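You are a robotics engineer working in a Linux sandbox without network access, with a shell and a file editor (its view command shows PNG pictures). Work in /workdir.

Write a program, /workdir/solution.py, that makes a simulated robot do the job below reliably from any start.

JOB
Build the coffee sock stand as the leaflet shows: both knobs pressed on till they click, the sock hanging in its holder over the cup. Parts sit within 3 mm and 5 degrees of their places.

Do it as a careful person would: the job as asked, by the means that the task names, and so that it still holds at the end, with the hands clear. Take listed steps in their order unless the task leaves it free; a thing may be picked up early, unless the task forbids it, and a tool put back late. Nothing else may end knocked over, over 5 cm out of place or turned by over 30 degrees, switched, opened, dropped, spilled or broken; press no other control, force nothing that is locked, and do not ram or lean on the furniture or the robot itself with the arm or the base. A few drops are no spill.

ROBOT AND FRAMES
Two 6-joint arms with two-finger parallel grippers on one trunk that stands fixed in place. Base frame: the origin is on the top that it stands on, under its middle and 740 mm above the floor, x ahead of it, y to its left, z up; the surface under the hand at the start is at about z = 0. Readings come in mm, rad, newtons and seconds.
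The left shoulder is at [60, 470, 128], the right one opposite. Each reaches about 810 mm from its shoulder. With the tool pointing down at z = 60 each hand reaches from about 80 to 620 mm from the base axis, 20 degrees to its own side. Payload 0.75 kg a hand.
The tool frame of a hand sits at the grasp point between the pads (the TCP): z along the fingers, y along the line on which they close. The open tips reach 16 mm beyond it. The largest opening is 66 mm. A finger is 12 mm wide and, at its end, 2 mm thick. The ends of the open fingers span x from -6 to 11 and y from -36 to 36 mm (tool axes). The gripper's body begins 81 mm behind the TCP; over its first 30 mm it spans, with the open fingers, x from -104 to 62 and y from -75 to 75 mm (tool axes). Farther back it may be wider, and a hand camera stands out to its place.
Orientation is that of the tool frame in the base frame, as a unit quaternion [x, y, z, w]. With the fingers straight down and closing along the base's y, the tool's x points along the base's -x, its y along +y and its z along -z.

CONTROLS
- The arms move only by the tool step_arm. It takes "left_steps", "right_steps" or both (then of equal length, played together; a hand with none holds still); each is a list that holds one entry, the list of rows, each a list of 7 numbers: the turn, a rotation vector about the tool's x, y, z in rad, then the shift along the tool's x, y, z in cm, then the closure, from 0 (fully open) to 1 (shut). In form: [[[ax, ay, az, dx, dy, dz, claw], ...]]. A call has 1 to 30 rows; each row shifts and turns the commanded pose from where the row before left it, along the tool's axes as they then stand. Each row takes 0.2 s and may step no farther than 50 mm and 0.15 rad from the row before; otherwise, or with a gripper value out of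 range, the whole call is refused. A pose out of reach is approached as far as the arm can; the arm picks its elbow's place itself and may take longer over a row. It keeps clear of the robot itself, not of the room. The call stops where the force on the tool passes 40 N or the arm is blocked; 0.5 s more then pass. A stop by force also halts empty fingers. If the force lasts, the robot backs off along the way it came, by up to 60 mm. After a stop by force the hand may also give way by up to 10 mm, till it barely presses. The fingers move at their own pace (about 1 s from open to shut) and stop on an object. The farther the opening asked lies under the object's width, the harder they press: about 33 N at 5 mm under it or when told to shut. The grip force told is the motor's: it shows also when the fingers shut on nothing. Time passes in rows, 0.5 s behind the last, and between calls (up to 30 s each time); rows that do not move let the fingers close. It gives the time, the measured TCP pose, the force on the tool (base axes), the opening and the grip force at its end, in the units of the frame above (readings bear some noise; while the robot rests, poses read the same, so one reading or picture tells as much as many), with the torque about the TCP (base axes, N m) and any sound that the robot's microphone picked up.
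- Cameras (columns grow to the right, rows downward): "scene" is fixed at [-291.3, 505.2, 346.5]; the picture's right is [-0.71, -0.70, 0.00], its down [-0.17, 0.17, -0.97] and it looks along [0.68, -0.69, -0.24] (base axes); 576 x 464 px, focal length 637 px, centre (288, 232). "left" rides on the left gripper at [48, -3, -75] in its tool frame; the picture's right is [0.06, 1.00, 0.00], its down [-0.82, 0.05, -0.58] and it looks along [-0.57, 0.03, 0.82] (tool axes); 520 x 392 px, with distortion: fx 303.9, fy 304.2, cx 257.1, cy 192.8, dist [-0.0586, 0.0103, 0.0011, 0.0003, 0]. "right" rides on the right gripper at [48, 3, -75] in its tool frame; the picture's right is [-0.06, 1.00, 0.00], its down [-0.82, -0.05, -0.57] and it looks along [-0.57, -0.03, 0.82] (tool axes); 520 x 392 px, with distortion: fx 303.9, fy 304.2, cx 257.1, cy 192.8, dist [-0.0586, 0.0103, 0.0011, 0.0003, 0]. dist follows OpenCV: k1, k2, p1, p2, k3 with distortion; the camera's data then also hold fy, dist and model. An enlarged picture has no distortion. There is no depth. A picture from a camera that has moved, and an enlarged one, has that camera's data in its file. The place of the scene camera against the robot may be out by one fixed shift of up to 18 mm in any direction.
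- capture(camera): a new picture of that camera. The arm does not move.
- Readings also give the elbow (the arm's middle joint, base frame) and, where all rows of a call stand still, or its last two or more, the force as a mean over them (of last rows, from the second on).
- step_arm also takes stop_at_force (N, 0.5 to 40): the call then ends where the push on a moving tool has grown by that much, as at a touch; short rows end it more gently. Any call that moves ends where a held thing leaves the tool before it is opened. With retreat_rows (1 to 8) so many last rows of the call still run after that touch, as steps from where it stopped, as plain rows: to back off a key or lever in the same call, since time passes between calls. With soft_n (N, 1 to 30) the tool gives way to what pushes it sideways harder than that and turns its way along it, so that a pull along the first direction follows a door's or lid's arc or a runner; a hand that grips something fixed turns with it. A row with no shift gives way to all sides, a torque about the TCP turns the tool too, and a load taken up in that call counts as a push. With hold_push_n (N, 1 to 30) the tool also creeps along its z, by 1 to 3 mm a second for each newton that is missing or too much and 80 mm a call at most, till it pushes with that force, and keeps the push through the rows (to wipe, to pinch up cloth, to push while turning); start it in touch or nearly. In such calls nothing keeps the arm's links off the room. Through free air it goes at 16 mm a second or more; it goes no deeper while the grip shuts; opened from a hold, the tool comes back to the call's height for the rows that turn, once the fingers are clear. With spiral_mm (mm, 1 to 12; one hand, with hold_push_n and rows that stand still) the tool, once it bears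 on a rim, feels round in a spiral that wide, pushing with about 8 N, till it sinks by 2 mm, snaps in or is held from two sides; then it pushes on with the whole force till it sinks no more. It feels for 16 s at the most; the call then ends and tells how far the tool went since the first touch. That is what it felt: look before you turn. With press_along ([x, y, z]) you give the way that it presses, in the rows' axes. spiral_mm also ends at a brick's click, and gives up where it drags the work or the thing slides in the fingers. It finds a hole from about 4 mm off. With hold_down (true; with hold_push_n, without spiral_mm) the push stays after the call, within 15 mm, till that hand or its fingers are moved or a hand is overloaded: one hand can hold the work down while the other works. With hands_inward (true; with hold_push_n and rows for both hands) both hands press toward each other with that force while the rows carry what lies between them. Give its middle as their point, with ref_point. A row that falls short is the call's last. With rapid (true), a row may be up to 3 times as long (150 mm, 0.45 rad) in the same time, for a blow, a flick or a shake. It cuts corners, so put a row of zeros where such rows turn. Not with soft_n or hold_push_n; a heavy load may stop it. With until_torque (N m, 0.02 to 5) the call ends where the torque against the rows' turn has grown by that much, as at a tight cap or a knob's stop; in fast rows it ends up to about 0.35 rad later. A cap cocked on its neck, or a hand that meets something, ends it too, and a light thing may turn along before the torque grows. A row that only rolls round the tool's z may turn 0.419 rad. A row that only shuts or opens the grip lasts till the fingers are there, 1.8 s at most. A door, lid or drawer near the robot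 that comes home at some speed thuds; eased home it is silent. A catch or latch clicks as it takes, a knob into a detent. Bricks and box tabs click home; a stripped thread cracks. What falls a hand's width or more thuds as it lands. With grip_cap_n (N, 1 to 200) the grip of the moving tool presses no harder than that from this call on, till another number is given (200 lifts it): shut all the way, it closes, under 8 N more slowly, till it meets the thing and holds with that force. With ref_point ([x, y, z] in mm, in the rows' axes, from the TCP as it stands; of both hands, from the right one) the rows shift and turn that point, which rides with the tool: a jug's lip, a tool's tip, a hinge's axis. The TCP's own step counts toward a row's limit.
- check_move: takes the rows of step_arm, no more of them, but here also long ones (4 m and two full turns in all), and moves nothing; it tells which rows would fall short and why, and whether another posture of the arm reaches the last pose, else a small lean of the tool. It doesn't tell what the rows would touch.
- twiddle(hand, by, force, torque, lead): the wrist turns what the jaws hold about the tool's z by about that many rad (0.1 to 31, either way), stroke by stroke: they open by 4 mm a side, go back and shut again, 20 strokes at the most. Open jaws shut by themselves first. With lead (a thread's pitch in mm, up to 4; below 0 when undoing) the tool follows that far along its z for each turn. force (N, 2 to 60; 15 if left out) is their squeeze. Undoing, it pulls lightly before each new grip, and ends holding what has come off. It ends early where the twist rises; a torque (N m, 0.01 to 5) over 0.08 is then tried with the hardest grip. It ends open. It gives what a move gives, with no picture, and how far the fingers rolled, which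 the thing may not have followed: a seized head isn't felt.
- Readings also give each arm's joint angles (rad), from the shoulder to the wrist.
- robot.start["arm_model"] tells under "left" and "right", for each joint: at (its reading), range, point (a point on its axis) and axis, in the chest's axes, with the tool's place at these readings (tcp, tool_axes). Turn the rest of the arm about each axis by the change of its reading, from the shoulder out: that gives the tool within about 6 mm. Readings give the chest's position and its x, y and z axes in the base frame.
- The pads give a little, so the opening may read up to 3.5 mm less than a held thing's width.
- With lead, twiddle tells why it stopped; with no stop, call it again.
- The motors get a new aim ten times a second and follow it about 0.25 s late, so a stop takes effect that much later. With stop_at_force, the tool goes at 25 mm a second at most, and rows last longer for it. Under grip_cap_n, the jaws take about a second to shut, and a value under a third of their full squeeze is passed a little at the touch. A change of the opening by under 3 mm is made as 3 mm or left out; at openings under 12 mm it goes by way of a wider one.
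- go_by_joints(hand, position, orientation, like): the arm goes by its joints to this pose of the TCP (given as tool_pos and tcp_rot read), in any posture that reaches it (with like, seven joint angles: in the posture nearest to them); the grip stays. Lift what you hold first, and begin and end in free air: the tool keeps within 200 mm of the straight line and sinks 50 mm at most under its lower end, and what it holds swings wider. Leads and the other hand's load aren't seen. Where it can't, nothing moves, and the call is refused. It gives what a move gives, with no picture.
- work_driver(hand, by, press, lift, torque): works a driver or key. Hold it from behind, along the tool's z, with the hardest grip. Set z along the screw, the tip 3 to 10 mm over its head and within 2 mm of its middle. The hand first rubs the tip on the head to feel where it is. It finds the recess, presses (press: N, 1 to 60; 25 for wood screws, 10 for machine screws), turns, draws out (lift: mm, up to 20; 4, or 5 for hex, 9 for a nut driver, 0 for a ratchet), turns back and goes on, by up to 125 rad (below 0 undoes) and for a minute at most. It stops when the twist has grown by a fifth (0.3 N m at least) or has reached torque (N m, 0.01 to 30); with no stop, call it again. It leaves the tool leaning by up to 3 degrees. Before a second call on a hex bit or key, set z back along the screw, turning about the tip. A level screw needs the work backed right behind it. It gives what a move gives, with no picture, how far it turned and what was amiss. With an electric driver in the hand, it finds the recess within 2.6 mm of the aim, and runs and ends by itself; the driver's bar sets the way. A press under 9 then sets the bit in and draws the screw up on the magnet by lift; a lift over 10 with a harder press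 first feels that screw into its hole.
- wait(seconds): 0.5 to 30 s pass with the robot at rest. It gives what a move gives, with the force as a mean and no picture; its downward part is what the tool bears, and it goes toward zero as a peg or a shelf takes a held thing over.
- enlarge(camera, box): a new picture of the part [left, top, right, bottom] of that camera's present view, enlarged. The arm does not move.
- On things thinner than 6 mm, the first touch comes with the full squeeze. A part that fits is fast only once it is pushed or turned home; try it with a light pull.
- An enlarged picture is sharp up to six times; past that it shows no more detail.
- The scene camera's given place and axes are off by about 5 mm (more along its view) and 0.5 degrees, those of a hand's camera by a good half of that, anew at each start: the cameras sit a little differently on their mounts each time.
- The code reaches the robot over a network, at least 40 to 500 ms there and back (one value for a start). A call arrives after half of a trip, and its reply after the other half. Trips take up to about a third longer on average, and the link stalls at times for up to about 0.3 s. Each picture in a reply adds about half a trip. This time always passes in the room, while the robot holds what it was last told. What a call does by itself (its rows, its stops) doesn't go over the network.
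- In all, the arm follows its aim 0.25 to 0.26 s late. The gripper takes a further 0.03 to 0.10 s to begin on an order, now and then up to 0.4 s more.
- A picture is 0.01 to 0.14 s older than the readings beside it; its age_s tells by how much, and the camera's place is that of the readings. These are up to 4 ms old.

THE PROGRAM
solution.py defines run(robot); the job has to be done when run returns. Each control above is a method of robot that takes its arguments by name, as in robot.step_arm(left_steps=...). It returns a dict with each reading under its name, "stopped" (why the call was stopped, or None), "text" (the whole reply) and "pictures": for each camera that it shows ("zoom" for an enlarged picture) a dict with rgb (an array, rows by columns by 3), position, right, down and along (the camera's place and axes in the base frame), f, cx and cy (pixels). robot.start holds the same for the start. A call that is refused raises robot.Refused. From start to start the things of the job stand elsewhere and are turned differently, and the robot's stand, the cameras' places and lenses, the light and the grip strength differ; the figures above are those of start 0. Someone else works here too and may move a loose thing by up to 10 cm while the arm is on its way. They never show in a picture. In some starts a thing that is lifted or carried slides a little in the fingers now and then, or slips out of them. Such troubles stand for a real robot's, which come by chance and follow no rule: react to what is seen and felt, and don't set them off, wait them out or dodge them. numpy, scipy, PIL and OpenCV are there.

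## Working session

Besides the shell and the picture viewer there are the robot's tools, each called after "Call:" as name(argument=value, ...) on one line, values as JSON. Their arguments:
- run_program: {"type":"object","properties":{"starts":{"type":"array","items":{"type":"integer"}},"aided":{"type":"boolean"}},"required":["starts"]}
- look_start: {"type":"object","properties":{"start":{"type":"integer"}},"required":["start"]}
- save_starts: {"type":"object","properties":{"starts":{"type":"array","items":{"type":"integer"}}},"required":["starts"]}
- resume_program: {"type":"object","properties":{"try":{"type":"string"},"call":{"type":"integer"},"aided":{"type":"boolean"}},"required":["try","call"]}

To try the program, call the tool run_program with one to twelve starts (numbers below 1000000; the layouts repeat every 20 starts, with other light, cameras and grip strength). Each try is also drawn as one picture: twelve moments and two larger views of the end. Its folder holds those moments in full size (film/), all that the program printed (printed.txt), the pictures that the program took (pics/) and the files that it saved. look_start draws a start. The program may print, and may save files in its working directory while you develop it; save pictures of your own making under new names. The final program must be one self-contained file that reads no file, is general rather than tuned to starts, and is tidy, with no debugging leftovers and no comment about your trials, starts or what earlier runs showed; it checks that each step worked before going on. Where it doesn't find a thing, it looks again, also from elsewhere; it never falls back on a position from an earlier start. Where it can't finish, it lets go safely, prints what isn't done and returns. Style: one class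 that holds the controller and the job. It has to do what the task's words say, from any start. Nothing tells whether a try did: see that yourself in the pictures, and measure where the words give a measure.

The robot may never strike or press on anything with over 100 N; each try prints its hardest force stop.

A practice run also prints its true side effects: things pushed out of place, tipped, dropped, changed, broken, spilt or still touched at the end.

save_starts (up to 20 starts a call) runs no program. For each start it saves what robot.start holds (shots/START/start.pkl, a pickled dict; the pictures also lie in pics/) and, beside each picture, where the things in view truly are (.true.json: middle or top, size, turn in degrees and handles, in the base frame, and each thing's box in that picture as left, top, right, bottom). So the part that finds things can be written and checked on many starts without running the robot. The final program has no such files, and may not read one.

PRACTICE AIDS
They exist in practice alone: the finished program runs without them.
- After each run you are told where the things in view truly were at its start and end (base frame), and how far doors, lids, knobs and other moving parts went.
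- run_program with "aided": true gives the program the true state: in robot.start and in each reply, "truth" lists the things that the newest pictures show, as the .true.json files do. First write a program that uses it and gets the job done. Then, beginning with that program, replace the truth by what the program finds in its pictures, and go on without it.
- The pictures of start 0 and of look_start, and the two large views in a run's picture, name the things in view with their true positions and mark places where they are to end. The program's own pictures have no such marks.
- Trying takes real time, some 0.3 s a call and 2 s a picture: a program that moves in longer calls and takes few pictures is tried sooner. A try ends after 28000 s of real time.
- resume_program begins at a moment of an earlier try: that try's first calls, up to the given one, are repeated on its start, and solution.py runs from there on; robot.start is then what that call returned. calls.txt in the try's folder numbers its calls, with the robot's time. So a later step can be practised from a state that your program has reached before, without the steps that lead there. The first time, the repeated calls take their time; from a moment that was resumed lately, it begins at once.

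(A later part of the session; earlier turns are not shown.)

```bash
cd /workdir/work; cat src/50_core.py
```

```text
# ---------------------------------------------------------------------------
# The controller and the job
# ---------------------------------------------------------------------------

FRICTION = np.array([2.0, 9.0, 5.0, 3.0, 3.0, 4.0]) / 1000     # half of each joint's dead band, rad
STIFFNESS = np.array([43.0, 265.0, 227.0, 10.4, 37.0, 10.4]) * 1000     # N mm per rad
JERK = np.array([0.9, 3.0, 1.5, 1.5, 1.5, 2.0]) / 1000         # how far off a joint stops, rad
SHOULDER = np.eye(6)[1]
HOVER = 15.0                            # how far over the rim of its place a part is first lined up, mm
WORK_AHEAD, WORK_TURN = 235.0, 19.0     # where the base is easiest to build on: mm, degrees
ALLOWED = 1.65                          # how many times the misfit aimed at is 3 mm and 5 degrees
OFFSET = np.radians([0.8, 0.8, 0.8, 3.0, 1.5, 3.0])            # how far off a joint may read
WOBBLE = np.radians([0.08, 0.12, 0.12, 0.35, 0.25, 0.35])      # and how much that changes as it moves

# What is allowed for, step by step, when a held or a resting thing is not where it was:
# mm across and up, degrees of lean and spin.
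SLIDES = [(0, 0, 0, 0), (1, 1, 1.5, 1.5), (4, 4, 6, 6)]
SHIFTS = [(0, 0, 0, 0), (1.5, 0.3, 0.3, 1.5), (6, 1, 1, 6), (0, 6, 6, 0)]


class StandBuilder:
    """One Kalman filter holds the errors of both arms' joints and cameras and the poses of all
    things; every look at a thing improves them all. Moves are planned on that model.
    A step that goes wrong raises RuntimeError."""

    def __init__(self, robot):
        self.robot = robot
        self.cover = np.zeros((0, 0))
        self.things, self.heard, self.random = [], "", np.random.default_rng(0)
        self.ground, self.fixtures = UNSEEN, [(MAST, np.eye(4))]
        self.left, self.right = self.arms = [make_arm(robot.start, hand) for hand in HANDS]
        self.note(robot.start)
        for arm in self.arms:
            picture = robot.start["pictures"][arm.name]
            read = pose(robot.start[f"{arm.name}_tool_pos"],
                        Rotation.from_quat(robot.start[f"{arm.name}_tcp_rot"]).as_matrix())
            arm.mount, arm.lens = inverse(read) @ camera_pose(picture), picture
            arm.aim, arm.side, arm.closure = arm.read.copy(), np.zeros(6), 0.0
            arm.offset, arm.wobble, arm.load = np.zeros(6), np.zeros(6), None
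            arm.offset_at, arm.wobble_at = self.claim(OFFSET), self.claim(WOBBLE)
            arm.shoulder_at, arm.mount_at = self.claim([3.0] * 3), self.claim([0.005] * 3 + [2.5] * 3)
            inward = -np.sign(arm.shoulder[1]) * 45
            arm.rest = pose(arm.shoulder + 230 * direction(inward) + 200 * UP, tool_axes(inward, 80))
        self.base, self.cup, self.holder, self.sock = map(self.add, ("base", "cup", "holder", "sock"))
        self.posts, self.knobs = ([self.add(name), self.add(name)] for name in ("post", "knob"))
        self.boards = [self.add("post board", tuple(self.posts)), self.add("sock board", (self.holder, self.sock))]
        self.steps, self.stand_in_doubt = [], False

    # ----- what is known -----

    def claim(self, spreads):
        """Adds unknowns to the filter and gives their place in it."""
        size = len(self.cover)
        self.cover = block_diag(self.cover, np.diag(np.square(spreads)))
        return slice(size, len(self.cover))

    def add(self, name, carries=()):
        thing = Bag(name=name, **vars(KINDS[name]), skin=skin(KINDS[name].shape), at=self.claim([0.0] * 6),
                    pose=np.eye(4), found=False, missed=False, arm=None, home=None, seat=None,
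                    hold=None, takes=[], tries=0, carries=carries)
        thing.obstacle = [] if carries else thing.shape
        self.things.append(thing)
        return thing

    def suppose(self, thing, frame, arm=None, slack=20.0, height=1.0, lean=0.3, spin=15.0):
        """Forgets what was seen of a thing and takes it to be about there, in that hand or at rest."""
        thing.arm, thing.pose = arm, inverse(self.tool(arm)) @ frame if arm else frame
        self.cover[thing.at, :] = self.cover[:, thing.at] = 0
        self.loosen(thing, slack, height, lean, spin)

    def loosen(self, thing, slack, height, lean, spin):
        """Allows for a thing having moved by about so much: mm across and up, degrees of lean and spin."""
        frame = self.where(thing)
        back = np.linalg.inv(frame_twists(frame, self.tool(thing.arm)[:3, 3] if thing.arm else frame[:3, 3]))
        own = back * [*np.radians([lean, lean, spin]), slack, slack, height]
        self.cover[thing.at, thing.at] += own @ own.T

    def angles(self, arm):
        return arm.read + arm.offset + arm.wobble

    def tool(self, arm):
        return chain(arm, self.angles(arm)).tool

    def where(self, thing):
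        return self.tool(thing.arm) @ thing.pose if thing.arm else thing.pose

    def outline(self, thing):
        return carry(self.where(thing), thing.skin)

    def other(self, arm):
        return self.right if arm is self.left else self.left

    def free_arms(self, place):
        """The arms with an empty hand, the one nearer to this place first."""
        return sorted((arm for arm in self.arms if not arm.load), key=lambda arm: np.linalg.norm(place - arm.shoulder))

    def slopes(self, arm, thing):
        """How each unknown turns and shifts the thing as this hand's camera sees it."""
        frame = self.where(thing)
        pivot, slopes = frame[:3, 3], np.zeros((6, len(self.cover)))
        if thing.at:
            slopes[:, thing.at] = frame_twists(frame, pivot)
        slopes[:, arm.mount_at] = -frame_twists(self.tool(arm) @ arm.mount, pivot)
        for mover, sign in ((arm, -1), (thing.arm, 1)):
            if mover:
                joints = chain(mover, self.angles(mover))
                for at in (mover.offset_at, mover.wobble_at):
                    slopes[:, at] += sign * twists(joints.axes, joints.points, pivot)
                slopes[3:, mover.shoulder_at] += sign * np.eye(3)
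        return slopes

    def learn(self, arm, thing, fit):
        """Takes a fit into the filter. The errors of its edge points are largely shared,
        and the size in a picture tells the distance only roughly."""
        frame, points = self.where(thing), np.vstack([edges.points for edges in fit.found])
        middle, extent = points.mean(0), np.linalg.norm(np.ptp(points, axis=0))
        depth = (middle - (self.tool(arm) @ arm.mount)[:3, 3]) * (0.003 + 1 / extent)
        lever = frame_twists(pose(middle), frame[:3, 3])
        bias = block_diag(np.eye(3) * 0.004 ** 2, np.eye(3) * 0.15 ** 2 + np.outer(depth, depth))
        miss = np.concatenate([turn_vector(fit.pose @ inverse(frame)), fit.pose[:3, 3] - frame[:3, 3]])
        noise = fit.cover * max(1, fit.count / 30) + lever @ bias @ lever.T
        return self.update(self.slopes(arm, thing), miss, noise * max(1, 0.7 / fit.support) ** 4)

    def update(self, slopes, miss, noise):
        """One step of the filter; false, and no change, if the news lies too far from what was expected."""
        spread = slopes @ self.cover @ slopes.T + noise
        if miss @ np.linalg.solve(spread, miss) > 25:
            return False
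        gain = np.linalg.solve(spread, slopes @ self.cover).T
        self.cover = self.cover - gain @ spread @ gain.T
        change = gain @ miss
        for arm in self.arms:
            arm.offset = arm.offset + change[arm.offset_at]
            arm.wobble = arm.wobble + change[arm.wobble_at]
            arm.shoulder = arm.shoulder + change[arm.shoulder_at]
            arm.mount = nudged(arm.mount, change[arm.mount_at])
        for thing in self.things:
            thing.pose = nudged(thing.pose, change[thing.at])
        return True

    def shake(self, arm, amount):
        """Lets the changing part of an arm's errors fade from memory."""
        kept, at = np.exp(-amount), arm.wobble_at
        arm.wobble = arm.wobble * kept
        self.cover[at, :] *= kept
        self.cover[:, at] *= kept
        self.cover[at, at] += np.diag((1 - kept ** 2) * WOBBLE ** 2)

    def floors(self):
        return [(self.ground, np.eye(4)), *((board.shape, board.pose) for board in self.boards if board.found)]

    def bodies(self, but=()):
        """Shape and pose of all that stands on the floors, except these things and arms."""
        skipped = {id(each) for each in but}
        bodies = self.fixtures + [(each.obstacle, self.where(each)) for each in self.things
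                                  if each.found and id(each) not in skipped]
        for arm in self.arms:
            if id(arm) not in skipped:
                joints = chain(arm, self.angles(arm))
                bodies += [(PALM + fingers(arm.width), joints.tool), (links(joints), np.eye(4))]
        return bodies

    # ----- looking -----

    def picture(self, arm, points=None):
        """A picture from the hand's camera, enlarged on these points where that gains anything."""
        if points is not None:
            whole = camera_view(arm.lens, self.tool(arm) @ arm.mount)
            pixels = np.clip(project(whole, points), 0, whole.size)
            sharpest = whole.focal[0] / np.linalg.norm(points.mean(0) - whole.eye) / 3.5
            size = whole.size * max(1 / 6, sharpest, *((np.ptp(pixels, axis=0) + 10) / whole.size))
            if size[0] < 0.8 * whole.size[0]:
                corner = np.clip((pixels.min(0) + pixels.max(0) - size) / 2, 0.5, whole.size - size - 0.5)
                box = [float(v) for v in (*corner, *(corner + size))]
                return self.robot.enlarge(camera=arm.name, box=box)["pictures"]["zoom"]
        return self.robot.capture(camera=arm.name)["pictures"][arm.name]

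    def doubt(self, arm, thing):
        """How far the thing may lean, be turned and be shifted from where this camera expects it."""
        slopes = self.slopes(arm, thing)
        spread = 3 * np.sqrt(np.diag(slopes @ self.cover @ slopes.T))
        return Bag(lean=np.degrees(spread[:2].max()) + 1, spin=np.degrees(spread[2]) + 1, slack=spread[3:].max() + 1)

    def measure(self, arm, thing, pictures, wariness=0.0, new=False):
        """Fits a thing in pictures that this hand has just taken; true if it is there."""
        views = [make_view(picture, self.tool(arm) @ arm.mount) for picture in pictures]
        others = self.bodies([thing] if thing.at else self.arms)
        doubt, guess = self.doubt(arm, thing), self.where(thing)
        fit = fit_shape(views, thing.shape, guess, others, min(doubt.slack, 6), doubt.lean, doubt.spin)
        if doubt.slack > 4 and fit.support < 0.8:
            guess = slide_shape(views[0], thing.shape, guess, others, min(doubt.slack, 15 if new else 60))[1]
            guess = fit_shape(views, thing.shape, guess, others, 6, doubt.lean, doubt.spin).pose
            second = fit_shape(views, thing.shape, guess, others, min(doubt.slack, 6), doubt.lean, doubt.spin)
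            fit = max(fit, second, key=lambda each: each.support * each.count)
        if new and hasattr(thing, "handle") and fit.telling < 12:
            return False
        return fit.support > thing.proof + wariness and fit.count > 20 and self.learn(arm, thing, fit)

    def follow(self, arm, thing, pictures, wariness=0.0):
        """Measures a thing; if it is not where it was, allows for its having moved a little."""
        known = self.cover.copy()
        for moved, more in zip(SLIDES if thing.arm else SHIFTS, (0, 0.08, 0.11, 0.2)):
            self.loosen(thing, *moved)
            if self.measure(arm, thing, pictures, max(wariness, more)):
                return True
        self.cover = known
        return False

    def shows(self, arm, thing):
        """Whether enough of a thing should be in this hand's view to measure it."""
        view = camera_view(arm.lens, self.tool(arm) @ arm.mount)
        return len(visible_edges(view, thing.shape, self.where(thing), self.bodies([thing]), 2.0).points) > 30

    def watch(self, arm, things, points, wariness=0.0):
        """Measures those things that show in one picture, enlarged on the points; true if all do."""
        shown = [thing for thing in things if self.shows(arm, thing)]
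        pictures = [self.picture(arm, points)] if shown else []
        return sum(self.follow(arm, thing, pictures, wariness) for thing in shown) == len(things)

    def look(self, arm, thing):
        return self.watch(arm, [thing], around(self.outline(thing), self.doubt(arm, thing).slack + 5))

    def measure_fingers(self, arm, picture):
        """The fingers in a picture tell how the camera sits on the hand."""
        own = Bag(shape=fingers(arm.width), proof=0.45, pose=np.eye(4), arm=arm, at=None)
        return self.measure(arm, own, [picture])

    # ----- moving -----

    def note(self, reply):
        for arm in self.arms:
            arm.read = arm.zero + arm.sense * np.array(reply[f"{arm.name}_joint angles"])[JOINTS]
            arm.width = max(reply[f"{arm.name}_gripper_width"], 0.0)
            arm.force = np.array(reply[f"{arm.name}_contact_force"], float)
        self.reply, self.heard = reply, self.heard + str(reply.get("heard", ""))

    def send(self, arm, aims):
        """Runs the arm through these aims for its joints."""
        for first in range(0, len(aims), 30):
            part, before = aims[first:first + 30], arm.read
            rows = rows_through([chain(arm, aim).tool for aim in (arm.aim, *part)], arm.closure)
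            self.note(self.robot.step_arm(**{f"{arm.name}_steps": [rows]}))
            self.shake(arm, 0.02 + 2 * np.linalg.norm(arm.read - before))
            arm.aim = part[-1]
            if self.reply["stopped"] or "out of reach" in self.reply["text"] or np.abs(arm.aim - arm.read).max() > 0.4:
                arm.aim, arm.side = arm.read.copy(), np.zeros(6)
                raise RuntimeError(f"the {arm.name} arm was stopped: {self.reply['stopped'] or 'it fell short'}")

    def reaches(self, arm, path):
        """Whether the robot would follow this path of true joint angles to its end."""
        aims = np.array(path[::-1 - len(path) // 30][::-1]) + arm.aim - self.angles(arm)
        rows = rows_through([chain(arm, aim).tool for aim in (arm.aim, *aims)], arm.closure)
        return "short" not in self.robot.check_move(**{f"{arm.name}_steps": [rows]})["text"]

    def steer(self, arm, path):
        """Follows a path of true joint angles, each joint's aim leading by its friction."""
        aims, aim, last = [], arm.aim, self.angles(arm)
        for angles in path:
            side = np.clip(arm.side + (angles - last) / 0.0015, -1, 1)
            aim = aim + angles - last + FRICTION * (side - arm.side)
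            aims.append(aim)
            last, arm.side = angles, side
        self.send(arm, aims + aims[-1:])

    def glide(self, arm, goal, pace=15.0):
        """Moves the tool on a straight line, by about pace mm a row."""
        path = [arm_angles(arm, frame) for frame in line(self.tool(arm), goal, pace)]
        if min(joint_room(arm, angles) for angles in path) < -0.09:
            raise RuntimeError(f"the {arm.name} hand does not reach there")
        self.steer(arm, path)

    def settle(self, arm, goal, within, points=((0, 0, 0),), hover=0.0):
        """Brings these points of the tool to their places at the goal, by as few joints as will do,
        for each one sticks and slips. With hover, the tool stays about so far above, lined up for
        its shoulder alone to lower it. True if that is met within so many mm."""
        for _ in range(10):
            now, lever = self.angles(arm), self.lever(arm)
            joints = chain(arm, now + SHOULDER * hover / lever)
            spots, share = carry(joints.tool, points), len(points) ** -0.5
            miss = np.concatenate([share * (carry(goal, points) - spots).ravel(),
                                   20 * turn_vector(goal @ inverse(joints.tool)), [0]])
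            if np.linalg.norm(miss) > 35:
                raise RuntimeError(f"the {arm.name} hand is far from its aim")
            slopes = np.vstack([*(share * twists(joints.axes, joints.points, spot)[3:] for spot in spots),
                                20 * joints.axes.T, SHOULDER * lever * (0.15 if hover else 0)])
            moves = []
            for used in (list(each) for count in range(7) for each in combinations(range(6), count)):
                move = np.zeros(6)
                move[used] = np.linalg.lstsq(slopes[:, used], miss, rcond=None)[0]
                left, move[1] = miss - slopes @ move, 0 if hover else move[1]
                if not move.any() and np.linalg.norm(left[:-4]) < within and left @ left < 4 * within ** 2:
                    return True
                jerk = JERK * (move != 0) + 0.2 * FRICTION * (move * arm.side < 0)
                moves.append((left @ left + np.sum((slopes * jerk) ** 2), move))
            move = min(moves, key=lambda each: each[0])[1]
            if not move.any():
                return True
            self.steer(arm, sweep(arm, [now, now + move], 6.0))
            if np.linalg.norm(arm.force) > 26:
                raise RuntimeError(f"the {arm.name} hand has met something")
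        return False

    def lever(self, arm):
        return np.linalg.norm((self.tool(arm)[:3, 3] - arm.shoulder)[:2])

    def sink(self, arm, depth, spare, guide=None):
        """Lowers the tool by its shoulder alone, calling the guide before each step.
        Where something is in the way, the aim runs ahead by spare mm at most."""
        bottom, moving = self.tool(arm)[2, 3] - depth, False
        for _ in range(40):
            if self.tool(arm)[2, 3] < bottom + 1 or spare <= 0:
                break
            if guide:
                guide()
            now, before, lever = self.angles(arm), self.tool(arm)[2, 3], self.lever(arm)
            step = np.clip(before - bottom + 0.5, 1, 4 if guide else 6)
            self.steer(arm, [now + SHOULDER * share * step / lever for share in (0.33, 0.67, 1)])
            if moving or arm.aim[1] - arm.read[1] > 2 * FRICTION[1]:
                spare -= step - (before - self.tool(arm)[2, 3])
            moving = moving or (self.angles(arm) - now) @ SHOULDER * lever > 1.5

    def rise(self, arm, height):
        """Raises the tool by its shoulder alone, which sticks long before it lifts."""
        top = self.tool(arm)[2, 3] + height
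        for _ in range(10):
            if self.tool(arm)[2, 3] < top:
                self.steer(arm, [self.angles(arm) - SHOULDER * step / self.lever(arm) for step in (2.5, 5)])

    def feed(self, arm, goal, points, depth, spare):
        """Lowers these points of the tool through their places at the goal and so much deeper.
        Till they are there, they are lined up after each step, for the joints wander."""
        def height():
            return np.mean(carry(self.tool(arm), points) - carry(goal, points), 0)[2]

        def guide():
            if height() > -1:
                self.settle(arm, goal, 1.1, points, hover=max(height(), 0.5))

        self.sink(arm, height() + depth, spare, guide)

    def relax(self, arm):
        """Takes back whatever push the arm has built up."""
        lead = np.clip(arm.aim - arm.read, -FRICTION, FRICTION)
        arm.side = lead / FRICTION
        self.send(arm, list(np.linspace(arm.aim, arm.read + lead, 4)[1:]))

    def set_width(self, arm, width):
        closure = float(np.clip(1 - width / OPEN_WIDTH, 0, 1))
        if closure != arm.closure:
            arm.closure = closure
            self.send(arm, [arm.aim] * 7)

    def gaps(self, arm, path, width=None, load=None, but=()):
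        """The least gaps of the arm, with a load (thing, pose in the hand), to the floors,
        to what stands on them, and to the arm's own foot."""
        points = skin(PALM + fingers(arm.width if width is None else width))
        margins = np.clip(0.1 * (5 - points[:, 2]), 0, 8)
        if load:
            points = np.vstack([points, carry(load[1], load[0].skin)])
            margins, but = np.concatenate([margins, np.zeros(len(load[0].skin))]), [*but, load[0]]
        postures = [chain(arm, angles) for angles in path]
        hand = np.vstack([carry(joints.tool, points) for joints in postures])
        swept = np.vstack([hand, *map(link_middles, postures)])
        margins = np.concatenate([np.tile(margins, len(path)), np.tile(LINK_RADII, len(path))])
        return np.array([*(min(np.min(distances(shape, frame, swept) - margins) for shape, frame in bodies)
                           for bodies in (self.floors(), self.bodies([arm, *but]))),
                         distances(ARM_FOOT, pose(arm.shoulder * [1, 1, 0]), hand).min()])

    def travel(self, arm, goal):
        """Takes the tool to a pose by a way that keeps clear of everything."""
        load = (arm.load, arm.load.pose) if arm.load else None
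        start, end = self.angles(arm), arm_angles(arm, goal)
        needed = np.minimum([21, 21, 12], self.gaps(arm, [start, end], load=load)) - 1
        clear = (sweep(arm, stops, 25.0, eased=True) for share in (1.0, 0.5) for stops in ways(arm, start, end)
                 if np.all(self.gaps(arm, sweep(arm, stops, 20.0), load=load) >= np.minimum(needed, share * needed)))
        for path in islice(clear, 5 if joint_room(arm, end) > -0.09 else 0):
            if self.reaches(arm, path):
                return self.steer(arm, path)
        raise RuntimeError(f"the {arm.name} arm finds no free way")

    def park(self, arm):
        if np.linalg.norm((self.tool(arm) - arm.rest)[:3, 3]) > 30:
            self.travel(arm, arm.rest)

    def take_view(self, arm, points, but=(), distance=230.0, dip=50.0, aside=0.0, keep_off=20.0, anew=False):
        """Brings the hand's camera to where it sees these points about so, past its own fingers,
        and with anew from another side than now; false if there is no such place."""
        spot, points = (points.min(0) + points.max(0)) / 2, points[::1 + len(points) // 80]
        ahead, now = heading(spot - arm.shoulder) + aside, heading(spot - (self.tool(arm) @ arm.mount)[:3, 3])
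        others, best = self.bodies([arm, *but]), (np.inf, None, None)
        choices = [((abs(aside) + 3 * abs(steeper) + abs(raised - 10)) / 60 + 2 * np.log(farther) + 0.2 * (width == 0),
                    aside, steeper, farther, raised, width)
                   for aside in range(-120, 121, 15) if not anew or 50 < abs(wrap(ahead + aside - now)) < 130
                   for steeper in (0, -10, 10, -20, 20) for farther in (1, 1.2, 1.5)
                   for raised in (3, 10, 17) for width in (OPEN_WIDTH, 0)]
        for cost, aside, steeper, farther, raised, width in sorted(choices):
            if cost >= best[0]:
                break
            axes = tool_axes(ahead + aside, dip + steeper + 35 - raised)
            eye = spot - distance * farther * direction(ahead + aside, dip + steeper)
            tool = pose(eye - axes @ arm.mount[:3, 3], axes)
            angles, view = arm_angles(arm, tool), camera_view(arm.lens, tool @ arm.mount)
            if joint_room(arm, angles) < 0.05:
                continue
            depth = cast([*others, (fingers(width), tool)], eye, unit(points - eye))[0]
            hidden = depth < np.linalg.norm(points - eye, axis=1) - 3
            cost += 6 * np.mean(hidden | ~inside(view, project(view, points), 10))
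            if cost < best[0] and self.gaps(arm, [angles], width).min() > keep_off:
                best = cost, tool, width
        if best[1] is not None:
            self.set_width(arm, best[2])
            self.travel(arm, best[1])
        return best[1] is not None
```

```bash
cd /workdir/work; cat src/60_find.py src/70_hands.py
```

```text
    # ----- finding -----

    def room(self, thing, frame):
        """How far a thing would be from all others if it stood there."""
        points = carry(frame, thing.skin)
        return min(distances(shape, place, points).min() for shape, place in self.bodies([thing, *self.arms]))

    def crowding(self, thing, points):
        """The share of these points that lie in or close to other things."""
        return np.mean(np.min([distances(shape, place, points) for shape, place in self.bodies([thing])], 0) < 3)

    def twin_at(self, arm, thing, frame):
        """Whether what this hand sees there may be a like thing that is known already."""
        return any(np.linalg.norm((self.where(each) - frame)[:3, 3]) < min(self.doubt(arm, each).slack + 10, 45)
                   for each in self.things if each.found and each.name == thing.name)

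    def level(self, thing, frame, margin=0.0):
        """The height of the floor under a thing standing there; nan if it straddles a board's edge."""
        points = carry(frame, thing.skin)
        foot = points[points[:, 2] < points[:, 2].min() + 2] * [1, 1, 0] + UP * BOARD_TOP / 2
        gaps = np.min([distances(board.shape, board.pose, foot) for board in self.boards], 0)
        return BOARD_TOP if gaps.max() < -0.8 * margin else 0.0 if gaps.min() > margin else np.nan

    def lay(self, thing):
        """Takes a newly found thing to rest on the floor beneath it, if that fits how it was seen."""
        level, rest, frame = self.level(thing, thing.pose), thing.rest, thing.pose
        if not thing.laid and not np.isnan(level):
            slopes = np.zeros((3, len(self.cover)))
            slopes[:, thing.at] = frame_twists(frame, frame[:3, 3])[[0, 1, 5]]
            miss = [*turn_between(frame[:3, :3] @ rest.pose[2, :3], UP)[:2], level + rest.pose[2, 3] - frame[2, 3]]
            noise = np.diag(np.square([*np.radians([rest.lean] * 2), rest.play]))
            thing.laid = self.update(slopes, np.array(miss), noise)

    def spot(self, arm, thing, picture, middle, radius):
        """Searches a whole picture for a thing, and tests the likeliest places in enlarged ones.
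        Only a thing that was once in a hand may lie tipped over."""
        view, others = make_view(picture, self.tool(arm) @ arm.mount), self.bodies([thing])
        rests = thing.rests[:1] if thing.home is None else thing.rests
        tries = [each for rest in rests for each in search_shape(view, thing, rest, others, middle, radius)]
        tested, on_table = [], thing is self.base or bool(thing.carries)
        for each in sorted(tries, key=lambda each: -each.score):
            if each.score < 0.14 or len(tested) == 4:
                break
            frame, points = each.pose, carry(each.pose, thing.skin)
            if (any(np.abs(points - earlier).max() < 25 for earlier in tested) or self.twin_at(arm, thing, frame)
                    or exposure(view, each.rest.sketch or thing.shape, frame, others) < 0.7
                    or not on_table and self.crowding(thing, points) > 0.2):
                continue
            tested.append(points)
            if each.rest.sketch:
                points = np.vstack([carry(frame @ pose(yaw=yaw), thing.skin) for yaw in range(0, 360, 45)])
            elif fit_shape([view], thing.shape, frame, others, 8, 5, 12).support < 0.4:
                continue
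            enlarged = self.picture(arm, around(points, 20))
            if each.rest.sketch:
                frame = turn_to_handle(make_view(enlarged, view.frame), thing, frame, others)
            elif len(rests) > 1:
                frame, each.rest = likeliest_rest(make_view(enlarged, view.frame), thing.shape, each, rests, others)
            known = thing.pose, self.cover.copy()
            if on_table:
                self.suppose(thing, shifted(frame, -BOARD_TOP / 2 * UP), slack=40)
            else:
                self.suppose(thing, frame, slack=40, height=5 + each.rest.play, lean=each.rest.lean)
            if self.measure(arm, thing, [enlarged], 0.03, new=True):
                thing.found, thing.laid, thing.rest = True, False, each.rest
                return
            thing.pose, self.cover = known

    def find(self, things, near=None):
        """Looks over the table from one place after another till these things are found; true if they are."""
        patch = np.array([(x, y, 0) for x in range(-150, 151, 50) for y in range(-150, 151, 50)])
        places = [(self.left, (300, -20, 0)), (self.left, (300, 190, 0)),
                  (self.right, (300, -290, 0)), (self.right, (300, -40, 0))]
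        if near is not None:
            places.insert(0, (self.free_arms(near)[0], near * [1, 1, 0]))
        for aside, dip, scatter in ((0, 65, 0), (40, 55, 50), (-40, 55, 80), (15, 45, 80)):
            for arm, middle in places:
                place = middle + scatter * self.random.uniform(-1, 1, 3) * [1, 1, 0]
                self.park(self.other(arm))
                if arm.load or not self.take_view(arm, place + patch, (), 400, dip, aside):
                    continue
                picture = self.picture(arm)
                for thing in things:
                    carried = [each.pose[:3, 3] for each in thing.carries if each.found]
                    if not thing.found and len(carried) == len(thing.carries):
                        self.spot(arm, thing, picture, *((np.mean(carried, 0), 140) if carried else (place, 230)))
                if all(thing.found for thing in things):
                    return True
        return False

    def examine(self, thing):
        """Has a close look at where a thing should be, if need be from two sides; true if it is there."""
        views = [(arm, aside) for arm in self.free_arms(thing.pose[:3, 3]) for aside in (0, 45, -45)]
        looks, distance = 0, 280 if thing is self.base else 230
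        for arm, aside in views:
            self.park(self.other(arm))
            if self.take_view(arm, self.outline(thing), [thing], distance, 55, aside):
                looks += 1
                if self.look(arm, thing):
                    return True
                if looks == 2:
                    break
        return False

    def locate(self, thing):
        """Makes sure of where a thing is that is in no hand, and searches for it if it is missed."""
        for _ in range(3):
            thing.found = not thing.missed
            spotted = thing.found or self.find([thing], thing.pose[:3, 3])
            thing.found = True
            self.lay(thing)
            thing.missed = not self.examine(thing)
            if not thing.missed:
                return self.lay(thing)
            if not spotted:
                break
        raise RuntimeError(f"the {thing.name} is not found")

    def stand_back(self, arm):
        self.measure_fingers(arm, arm.lens)
        self.glide(arm, shifted(self.tool(arm), 40 * UP - 50 * direction(np.degrees(arm.read[0]))))
        self.park(arm)

    def calibrate(self, distance, dip, asides):
        """Lets both hands look at the base, which tells how their joints read."""
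        for arm in self.arms[::-1]:
            self.park(self.other(arm))
            for aside in asides:
                if self.take_view(arm, self.outline(self.base), [self.base], distance, dip, aside):
                    picture = self.picture(arm)
                    self.measure_fingers(arm, picture)
                    self.follow(arm, self.base, [picture])

    def survey(self):
        """Finds the kit from high above; only then may the hands come down among its parts."""
        if self.find([self.base]):
            self.calibrate(400, 65, [0])
        if not self.find([self.base, *self.posts, self.cup, *self.knobs, self.holder, self.sock, *self.boards]):
            raise RuntimeError("not found: " + ", ".join(thing.name for thing in self.things if not thing.found))
        for board in self.boards:
            quarters = [board.pose @ pose(yaw=yaw) for yaw in range(0, 360, 90)]
            frame = min(quarters, key=lambda frame: sum(
                np.linalg.norm(carry(frame, board.places) - each.pose[:3, 3], axis=1).min() for each in board.carries))
            board.obstacle = [Bag(**{**vars(part), "frame": inverse(board.pose) @ frame @ part.frame})
                              for part in board.fittings]
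        farthest = max(self.outline(thing)[:, 0].max() for thing in (self.base, *self.boards))
        self.fixtures.append((LEAFLET, pose((farthest + 15, 0, 0))))
        self.ground = TABLE
        self.calibrate(270, 55, [-35, 35])
        for thing in (*self.posts, self.cup, *self.knobs, self.holder, self.sock):
            self.lay(thing)
        self.posts.sort(key=lambda post: abs(post.pose[1, 3] - self.base.pose[1, 3]))

    # ----- taking and setting down -----

    def risk(self, arm, thing, tool, lift, opening):
        """How close the hand comes to other things when it takes or leaves a thing in this pose,
        and how often that has been tried in vain."""
        path = [arm_angles(arm, stop) for stop in (*stops_at(tool, lift), tool @ pose((0, 0, -STAND_OFF / 2)))]
        gaps = self.gaps(arm, path, opening, but=[thing, self.other(arm)])
        failures = sum(np.abs((tool - earlier) * [50, 50, 50, 1]).max() < 20 for earlier in thing.takes)
        return np.inf if gaps.min() < 0.3 else failures + np.sum([0, 6, 2] * np.maximum(1 - gaps / 15, 0) ** 2)

    def plan(self, thing, start, goals, rise):
        """The easiest arm, grasp and goal for taking a thing from the start to one of the goals."""
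        known = {}

        def rate(arm, tool, lift, opening=0):
            key = (arm.name, lift, opening, (tool.round(2) + 0.0).tobytes())
            if key not in known:
                known[key] = self.risk(arm, thing, tool, lift, opening) if opening else effort(arm, tool, lift)
            return known[key]

        choices = []
        for arm in self.free_arms(start[:3, 3]):
            for hold in thing.grasps:
                take = (arm, start @ hold.pose, thing.lift)
                if (not hold.tipped or tilt_of(start) > 45) and rate(*take) < np.inf:
                    for goal in goals:
                        put = (arm, goal @ hold.pose, rise)
                        choices.append((hold.cost + 0.6 * rate(*take) + rate(*put), take, put, hold, goal))
        best = Bag(cost=np.inf)
        for cost, take, put, hold, goal in sorted(choices, key=lambda each: each[0]):
            for end in (take, put):
                cost += rate(*end, hold.opening) if cost < best.cost else 0
            if cost < best.cost:
                best = Bag(cost=cost, arm=take[0], hold=hold, goal=goal)
        return best

    def stop_over(self, thing, goals, rise):
        """The best plan for setting a thing down turned, or stood up again if it has a foot,
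        so that the next grasp takes it to a goal."""
        best, middle, stances = Bag(total=np.inf), self.outline(thing).mean(0), [thing.pose]
        if tilt_of(thing.pose) > 45 and thing.rests[0].pose[2, 3] == 0:
            stances.append(turned(thing.pose, turn_between(thing.pose[:3, 2], UP), middle))
        for shift in ((0, 0, 0), *(far * direction(a) for far in (30, 70) for a in range(0, 360, 90))):
            if best.total < (4 if np.linalg.norm(shift) < 50 else 12):
                break
            for stance, spin in product(stances, range(0, 360, 30)):
                via = shifted(turned(stance, np.radians(spin) * UP, middle), shift)
                drop = carry(via, thing.skin)[:, 2].min() - self.level(thing, via, 5)
                if not np.isnan(drop) and self.room(thing, via := shifted(via, -drop * UP)) > 12:
                    first = self.plan(thing, thing.pose, [via], thing.lift)
                    if first.cost < best.total:
                        first.total = first.cost + self.plan(thing, via, goals, rise).cost
                        best = min(best, first, key=lambda each: each.total)
        return best

    def take(self, arm, thing, hold):
        """Grips a thing and lifts it free."""
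        def short(by):
            return thing.pose @ hold.pose @ pose((0, 0, -by))

        self.park(self.other(arm))
        self.set_width(arm, hold.opening)
        expected, thing.hold = self.outline(thing), hold
        thing.takes.append(short(0))
        self.travel(arm, short(STAND_OFF))
        thing.missed = not self.look(arm, thing)
        if thing.missed or np.abs(self.outline(thing) - expected).max() > 20:
            raise RuntimeError(f"the {thing.name} is no longer where it was")
        self.glide(arm, short(hold.near + 3))
        if not self.look(arm, thing):
            self.draw_back(arm, thing)
            raise RuntimeError(f"the {thing.name} is no longer where it was")
        self.settle(arm, short(hold.near), 2.0)
        self.glide(arm, short(2), 5)
        self.settle(arm, short(0), 1.5)
        self.set_width(arm, 0)
        self.relax(arm)
        if not self.gripped(arm, thing):
            self.draw_back(arm, thing)
            raise RuntimeError(f"the fingers missed the {thing.name}")
        held = inverse(self.tool(arm)) @ thing.pose
        held[1, 3] -= carry(held, hold.pose[:3, 3])[1]
        if thing.home is None or np.linalg.norm((thing.pose - self.base.pose)[:2, 3]) > SPAN + 10:
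            thing.home = thing.pose
        thing.seat, arm.load = None, thing
        self.suppose(thing, self.tool(arm) @ held, arm, slack=1.5, height=1.5, lean=2, spin=3)
        top = shifted(self.tool(arm), thing.lift * UP)
        self.glide(arm, top, 8)
        if self.tool(arm)[2, 3] < top[2, 3] - 5:
            self.glide(arm, top, 8)
        self.check_hold(arm)

    def gripped(self, arm, thing):
        return arm.width > 2.5 and abs(arm.width - thing.hold.width) < 4.5

    def check_hold(self, arm):
        """Makes sure that the load is still in the fingers, and measures how it sits there; true if
        that is seen. Where it is not, or seems to have slid far, the other hand has a look, too."""
        thing, eye, before = arm.load, self.other(arm), self.outline(arm.load)
        if arm.width < 2.5:
            raise RuntimeError(f"the {thing.name} has slipped out of the fingers")
        self.loosen(thing, 0.3, 0.3, 0.3, 0.3)
        seen = self.look(arm, thing) or self.look_wide(arm, thing)
        if thing is not self.base and (not seen or np.abs(self.outline(thing) - before).max() > 15):
            self.loosen(thing, 2, 2, 6, 6)
            if self.take_view(eye, self.outline(thing), [thing], 280, 35, keep_off=35):
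                seen = self.look(eye, thing) or self.look_wide(eye, thing) or seen
                self.park(eye)
        return seen

    def look_wide(self, arm, thing):
        """Looks at a load, allowing for its having slid or swung far."""
        known = self.cover.copy()
        self.loosen(thing, 6, 6, 12, 12)
        if self.look(arm, thing):
            return True
        self.cover = known
        return False

    def draw_back(self, arm, thing):
        """Opens the fingers and takes them back along their length, as far as the arm reaches.
        Out of the cup they first go straight up, for its wall curves round behind them."""
        self.set_width(arm, thing.hold.opening)
        self.rise(arm, 12 if thing is self.cup else 2.5)
        goals = [self.tool(arm) @ pose((0, 0, -back)) for back in np.arange(STAND_OFF, 0, -10)]
        self.glide(arm, next((goal for goal in goals if joint_room(arm, arm_angles(arm, goal)) > 0), goals[-1]), 10)

    def let_go(self, arm, frame):
        """Opens the fingers on a load that now rests there, and draws the hand back."""
        thing = arm.load
        self.relax(arm)
        arm.load = None
        self.suppose(thing, frame, slack=1.5, height=1.0, lean=0.7, spin=3)
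        self.draw_back(arm, thing)

    def lower(self, arm, frame):
        """Lowers the load till it rests about there, and lets it go."""
        thing = arm.load
        self.sink(arm, self.where(thing)[2, 3] - frame[2, 3] + 2, 4)
        now = self.where(thing)
        spin = turn_vector(now @ inverse(frame)) * UP
        self.let_go(arm, shifted(turned(frame, spin, frame[:3, 3]), (now - frame)[:3, 3] * [1, 1, 0]))
        self.loosen(thing, 3, 0, 0, 3)

    def set_down(self, arm, frame):
        thing = arm.load
        self.travel(arm, shifted(frame, thing.lift * UP) @ inverse(thing.pose))
        self.check_hold(arm)
        over = shifted(frame, (thing.entry + 5) * UP) @ inverse(thing.pose)
        self.glide(arm, over, 8)
        self.settle(arm, over, 1.0, [thing.pose[:3, 3]])
        self.glide(arm, shifted(frame, 5 * UP) @ inverse(thing.pose), 4)
        self.lower(arm, frame)

    def put_back(self, arm):
        """Sets the load down where it came from, as nearly as it stood as the arm allows."""
        thing = arm.load
        floor = carry(thing.home, thing.skin)[:, 2].min()
        for lean in np.radians([0, 12, -12, 25, -25, 45, -45, 90, -90]):
            for spin in sorted(thing.spins, key=lambda spin: abs(wrap(spin))):
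                tool = thing.home @ pose(yaw=spin) @ inverse(thing.pose) @ pose(axes=turn([0, lean, 0]))
                tool = shifted(tool, (floor - carry(tool @ thing.pose, thing.skin)[:, 2].min()) * UP)
                if (effort(arm, tool, thing.lift) < 10
                        and self.risk(arm, thing, tool, thing.lift, thing.hold.opening) < np.inf):
                    return self.set_down(arm, tool @ thing.pose)
        self.set_down(arm, thing.home)

    def press(self, arm, lowest):
        """Pushes straight down, harder and harder, till there is a click or the tool slides too low."""
        joints, start = chain(arm, self.angles(arm)), arm.aim
        levers = twists(joints.axes, joints.points, joints.tool[:3, 3])[5]
        for force in range(4, 60, 3):
            height = self.tool(arm)[2, 3]
            spent = (joints.tool[2, 3] - height) / np.sum(levers ** 2 / STIFFNESS)
            if self.clicked() or height < lowest or force - spent > 35:
                break
            self.send(arm, list(np.linspace(arm.aim, start - force * levers / STIFFNESS, 4)[1:]))

    def press_home(self, knob, seat):
        """Presses on a knob that sits loose on its pin, with a finger tip on each side of its crown.
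        The hand stands as steeply as the arm allows, or the tips would slide off."""
        def tool(arm, dip, height):
            top = carry(knob.pose, (KNOB_CROWN + height) * UP)
            return pose(top, tool_axes(heading(top - arm.shoulder), dip)) @ pose((-3, 0, -16))

        arm, dip = next(((arm, dip) for dip in range(86, 60, -2) for arm in self.free_arms(knob.pose[:3, 3])
                         if joint_room(arm, arm_angles(arm, tool(arm, dip, 12))) > 0.28), (None, 0))
        if not arm:
            raise RuntimeError("no way to press the knob")
        self.park(self.other(arm))
        self.travel(arm, tool(arm, dip - 8, 32))
        self.set_width(arm, 13)
        if not self.look(arm, knob):
            raise RuntimeError("the knob is no longer where it was")
        self.glide(arm, tool(arm, dip, 12), 6)
        self.look(arm, knob)
        self.feed(arm, tool(arm, dip, 2), [(0, 0, 16)], 1, 5)
        try:
            self.press(arm, tool(arm, dip, -9)[2, 3])
        finally:
            if self.clicked():
                knob.seat = seat
                self.suppose(knob, self.place(seat), slack=1, spin=1)
            self.relax(arm)
            self.set_width(arm, knob.grasps[0].opening)
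            self.glide(arm, tool(arm, dip - 8, 32), 8)
        if not knob.seat:
            raise RuntimeError("the knob did not click")

    def clicked(self):
        return "snap" in self.heard or "click" in self.heard

    def check_load(self, arm):
        """After a slip: lets go of a load that has fallen, or that hangs over a place for it,
        and measures one that the fingers have caught in mid-air."""
        thing, frame = arm.load, upright(self.where(arm.load))
        places = [thing.home, *(self.place(seat) for each, seat in self.steps[1:] if each is thing)]
        heights = [place[2, 3] for place in places if np.linalg.norm((place - frame)[:2, 3]) < 10]
        if arm.width < 2.5:
            heights.append(np.nan_to_num(self.level(thing, frame)) + thing.rest.pose[2, 3])
        if heights:
            self.let_go(arm, shifted(frame, (heights[0] - frame[2, 3]) * UP))
            self.loosen(thing, 5, 2, 1, 10)
        else:
            self.loosen(thing, 3, 15, 6, 6)
            self.check_hold(arm)

    def recover(self):
        """Brings the empty hands clear after a mishap; a load that is still in its hand stays there."""
        for arm in self.arms:
            self.relax(arm)
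            if arm.load and not self.gripped(arm, arm.load):
                self.check_load(arm)
        for arm in self.arms:
            if not arm.load:
                self.park(arm)
```

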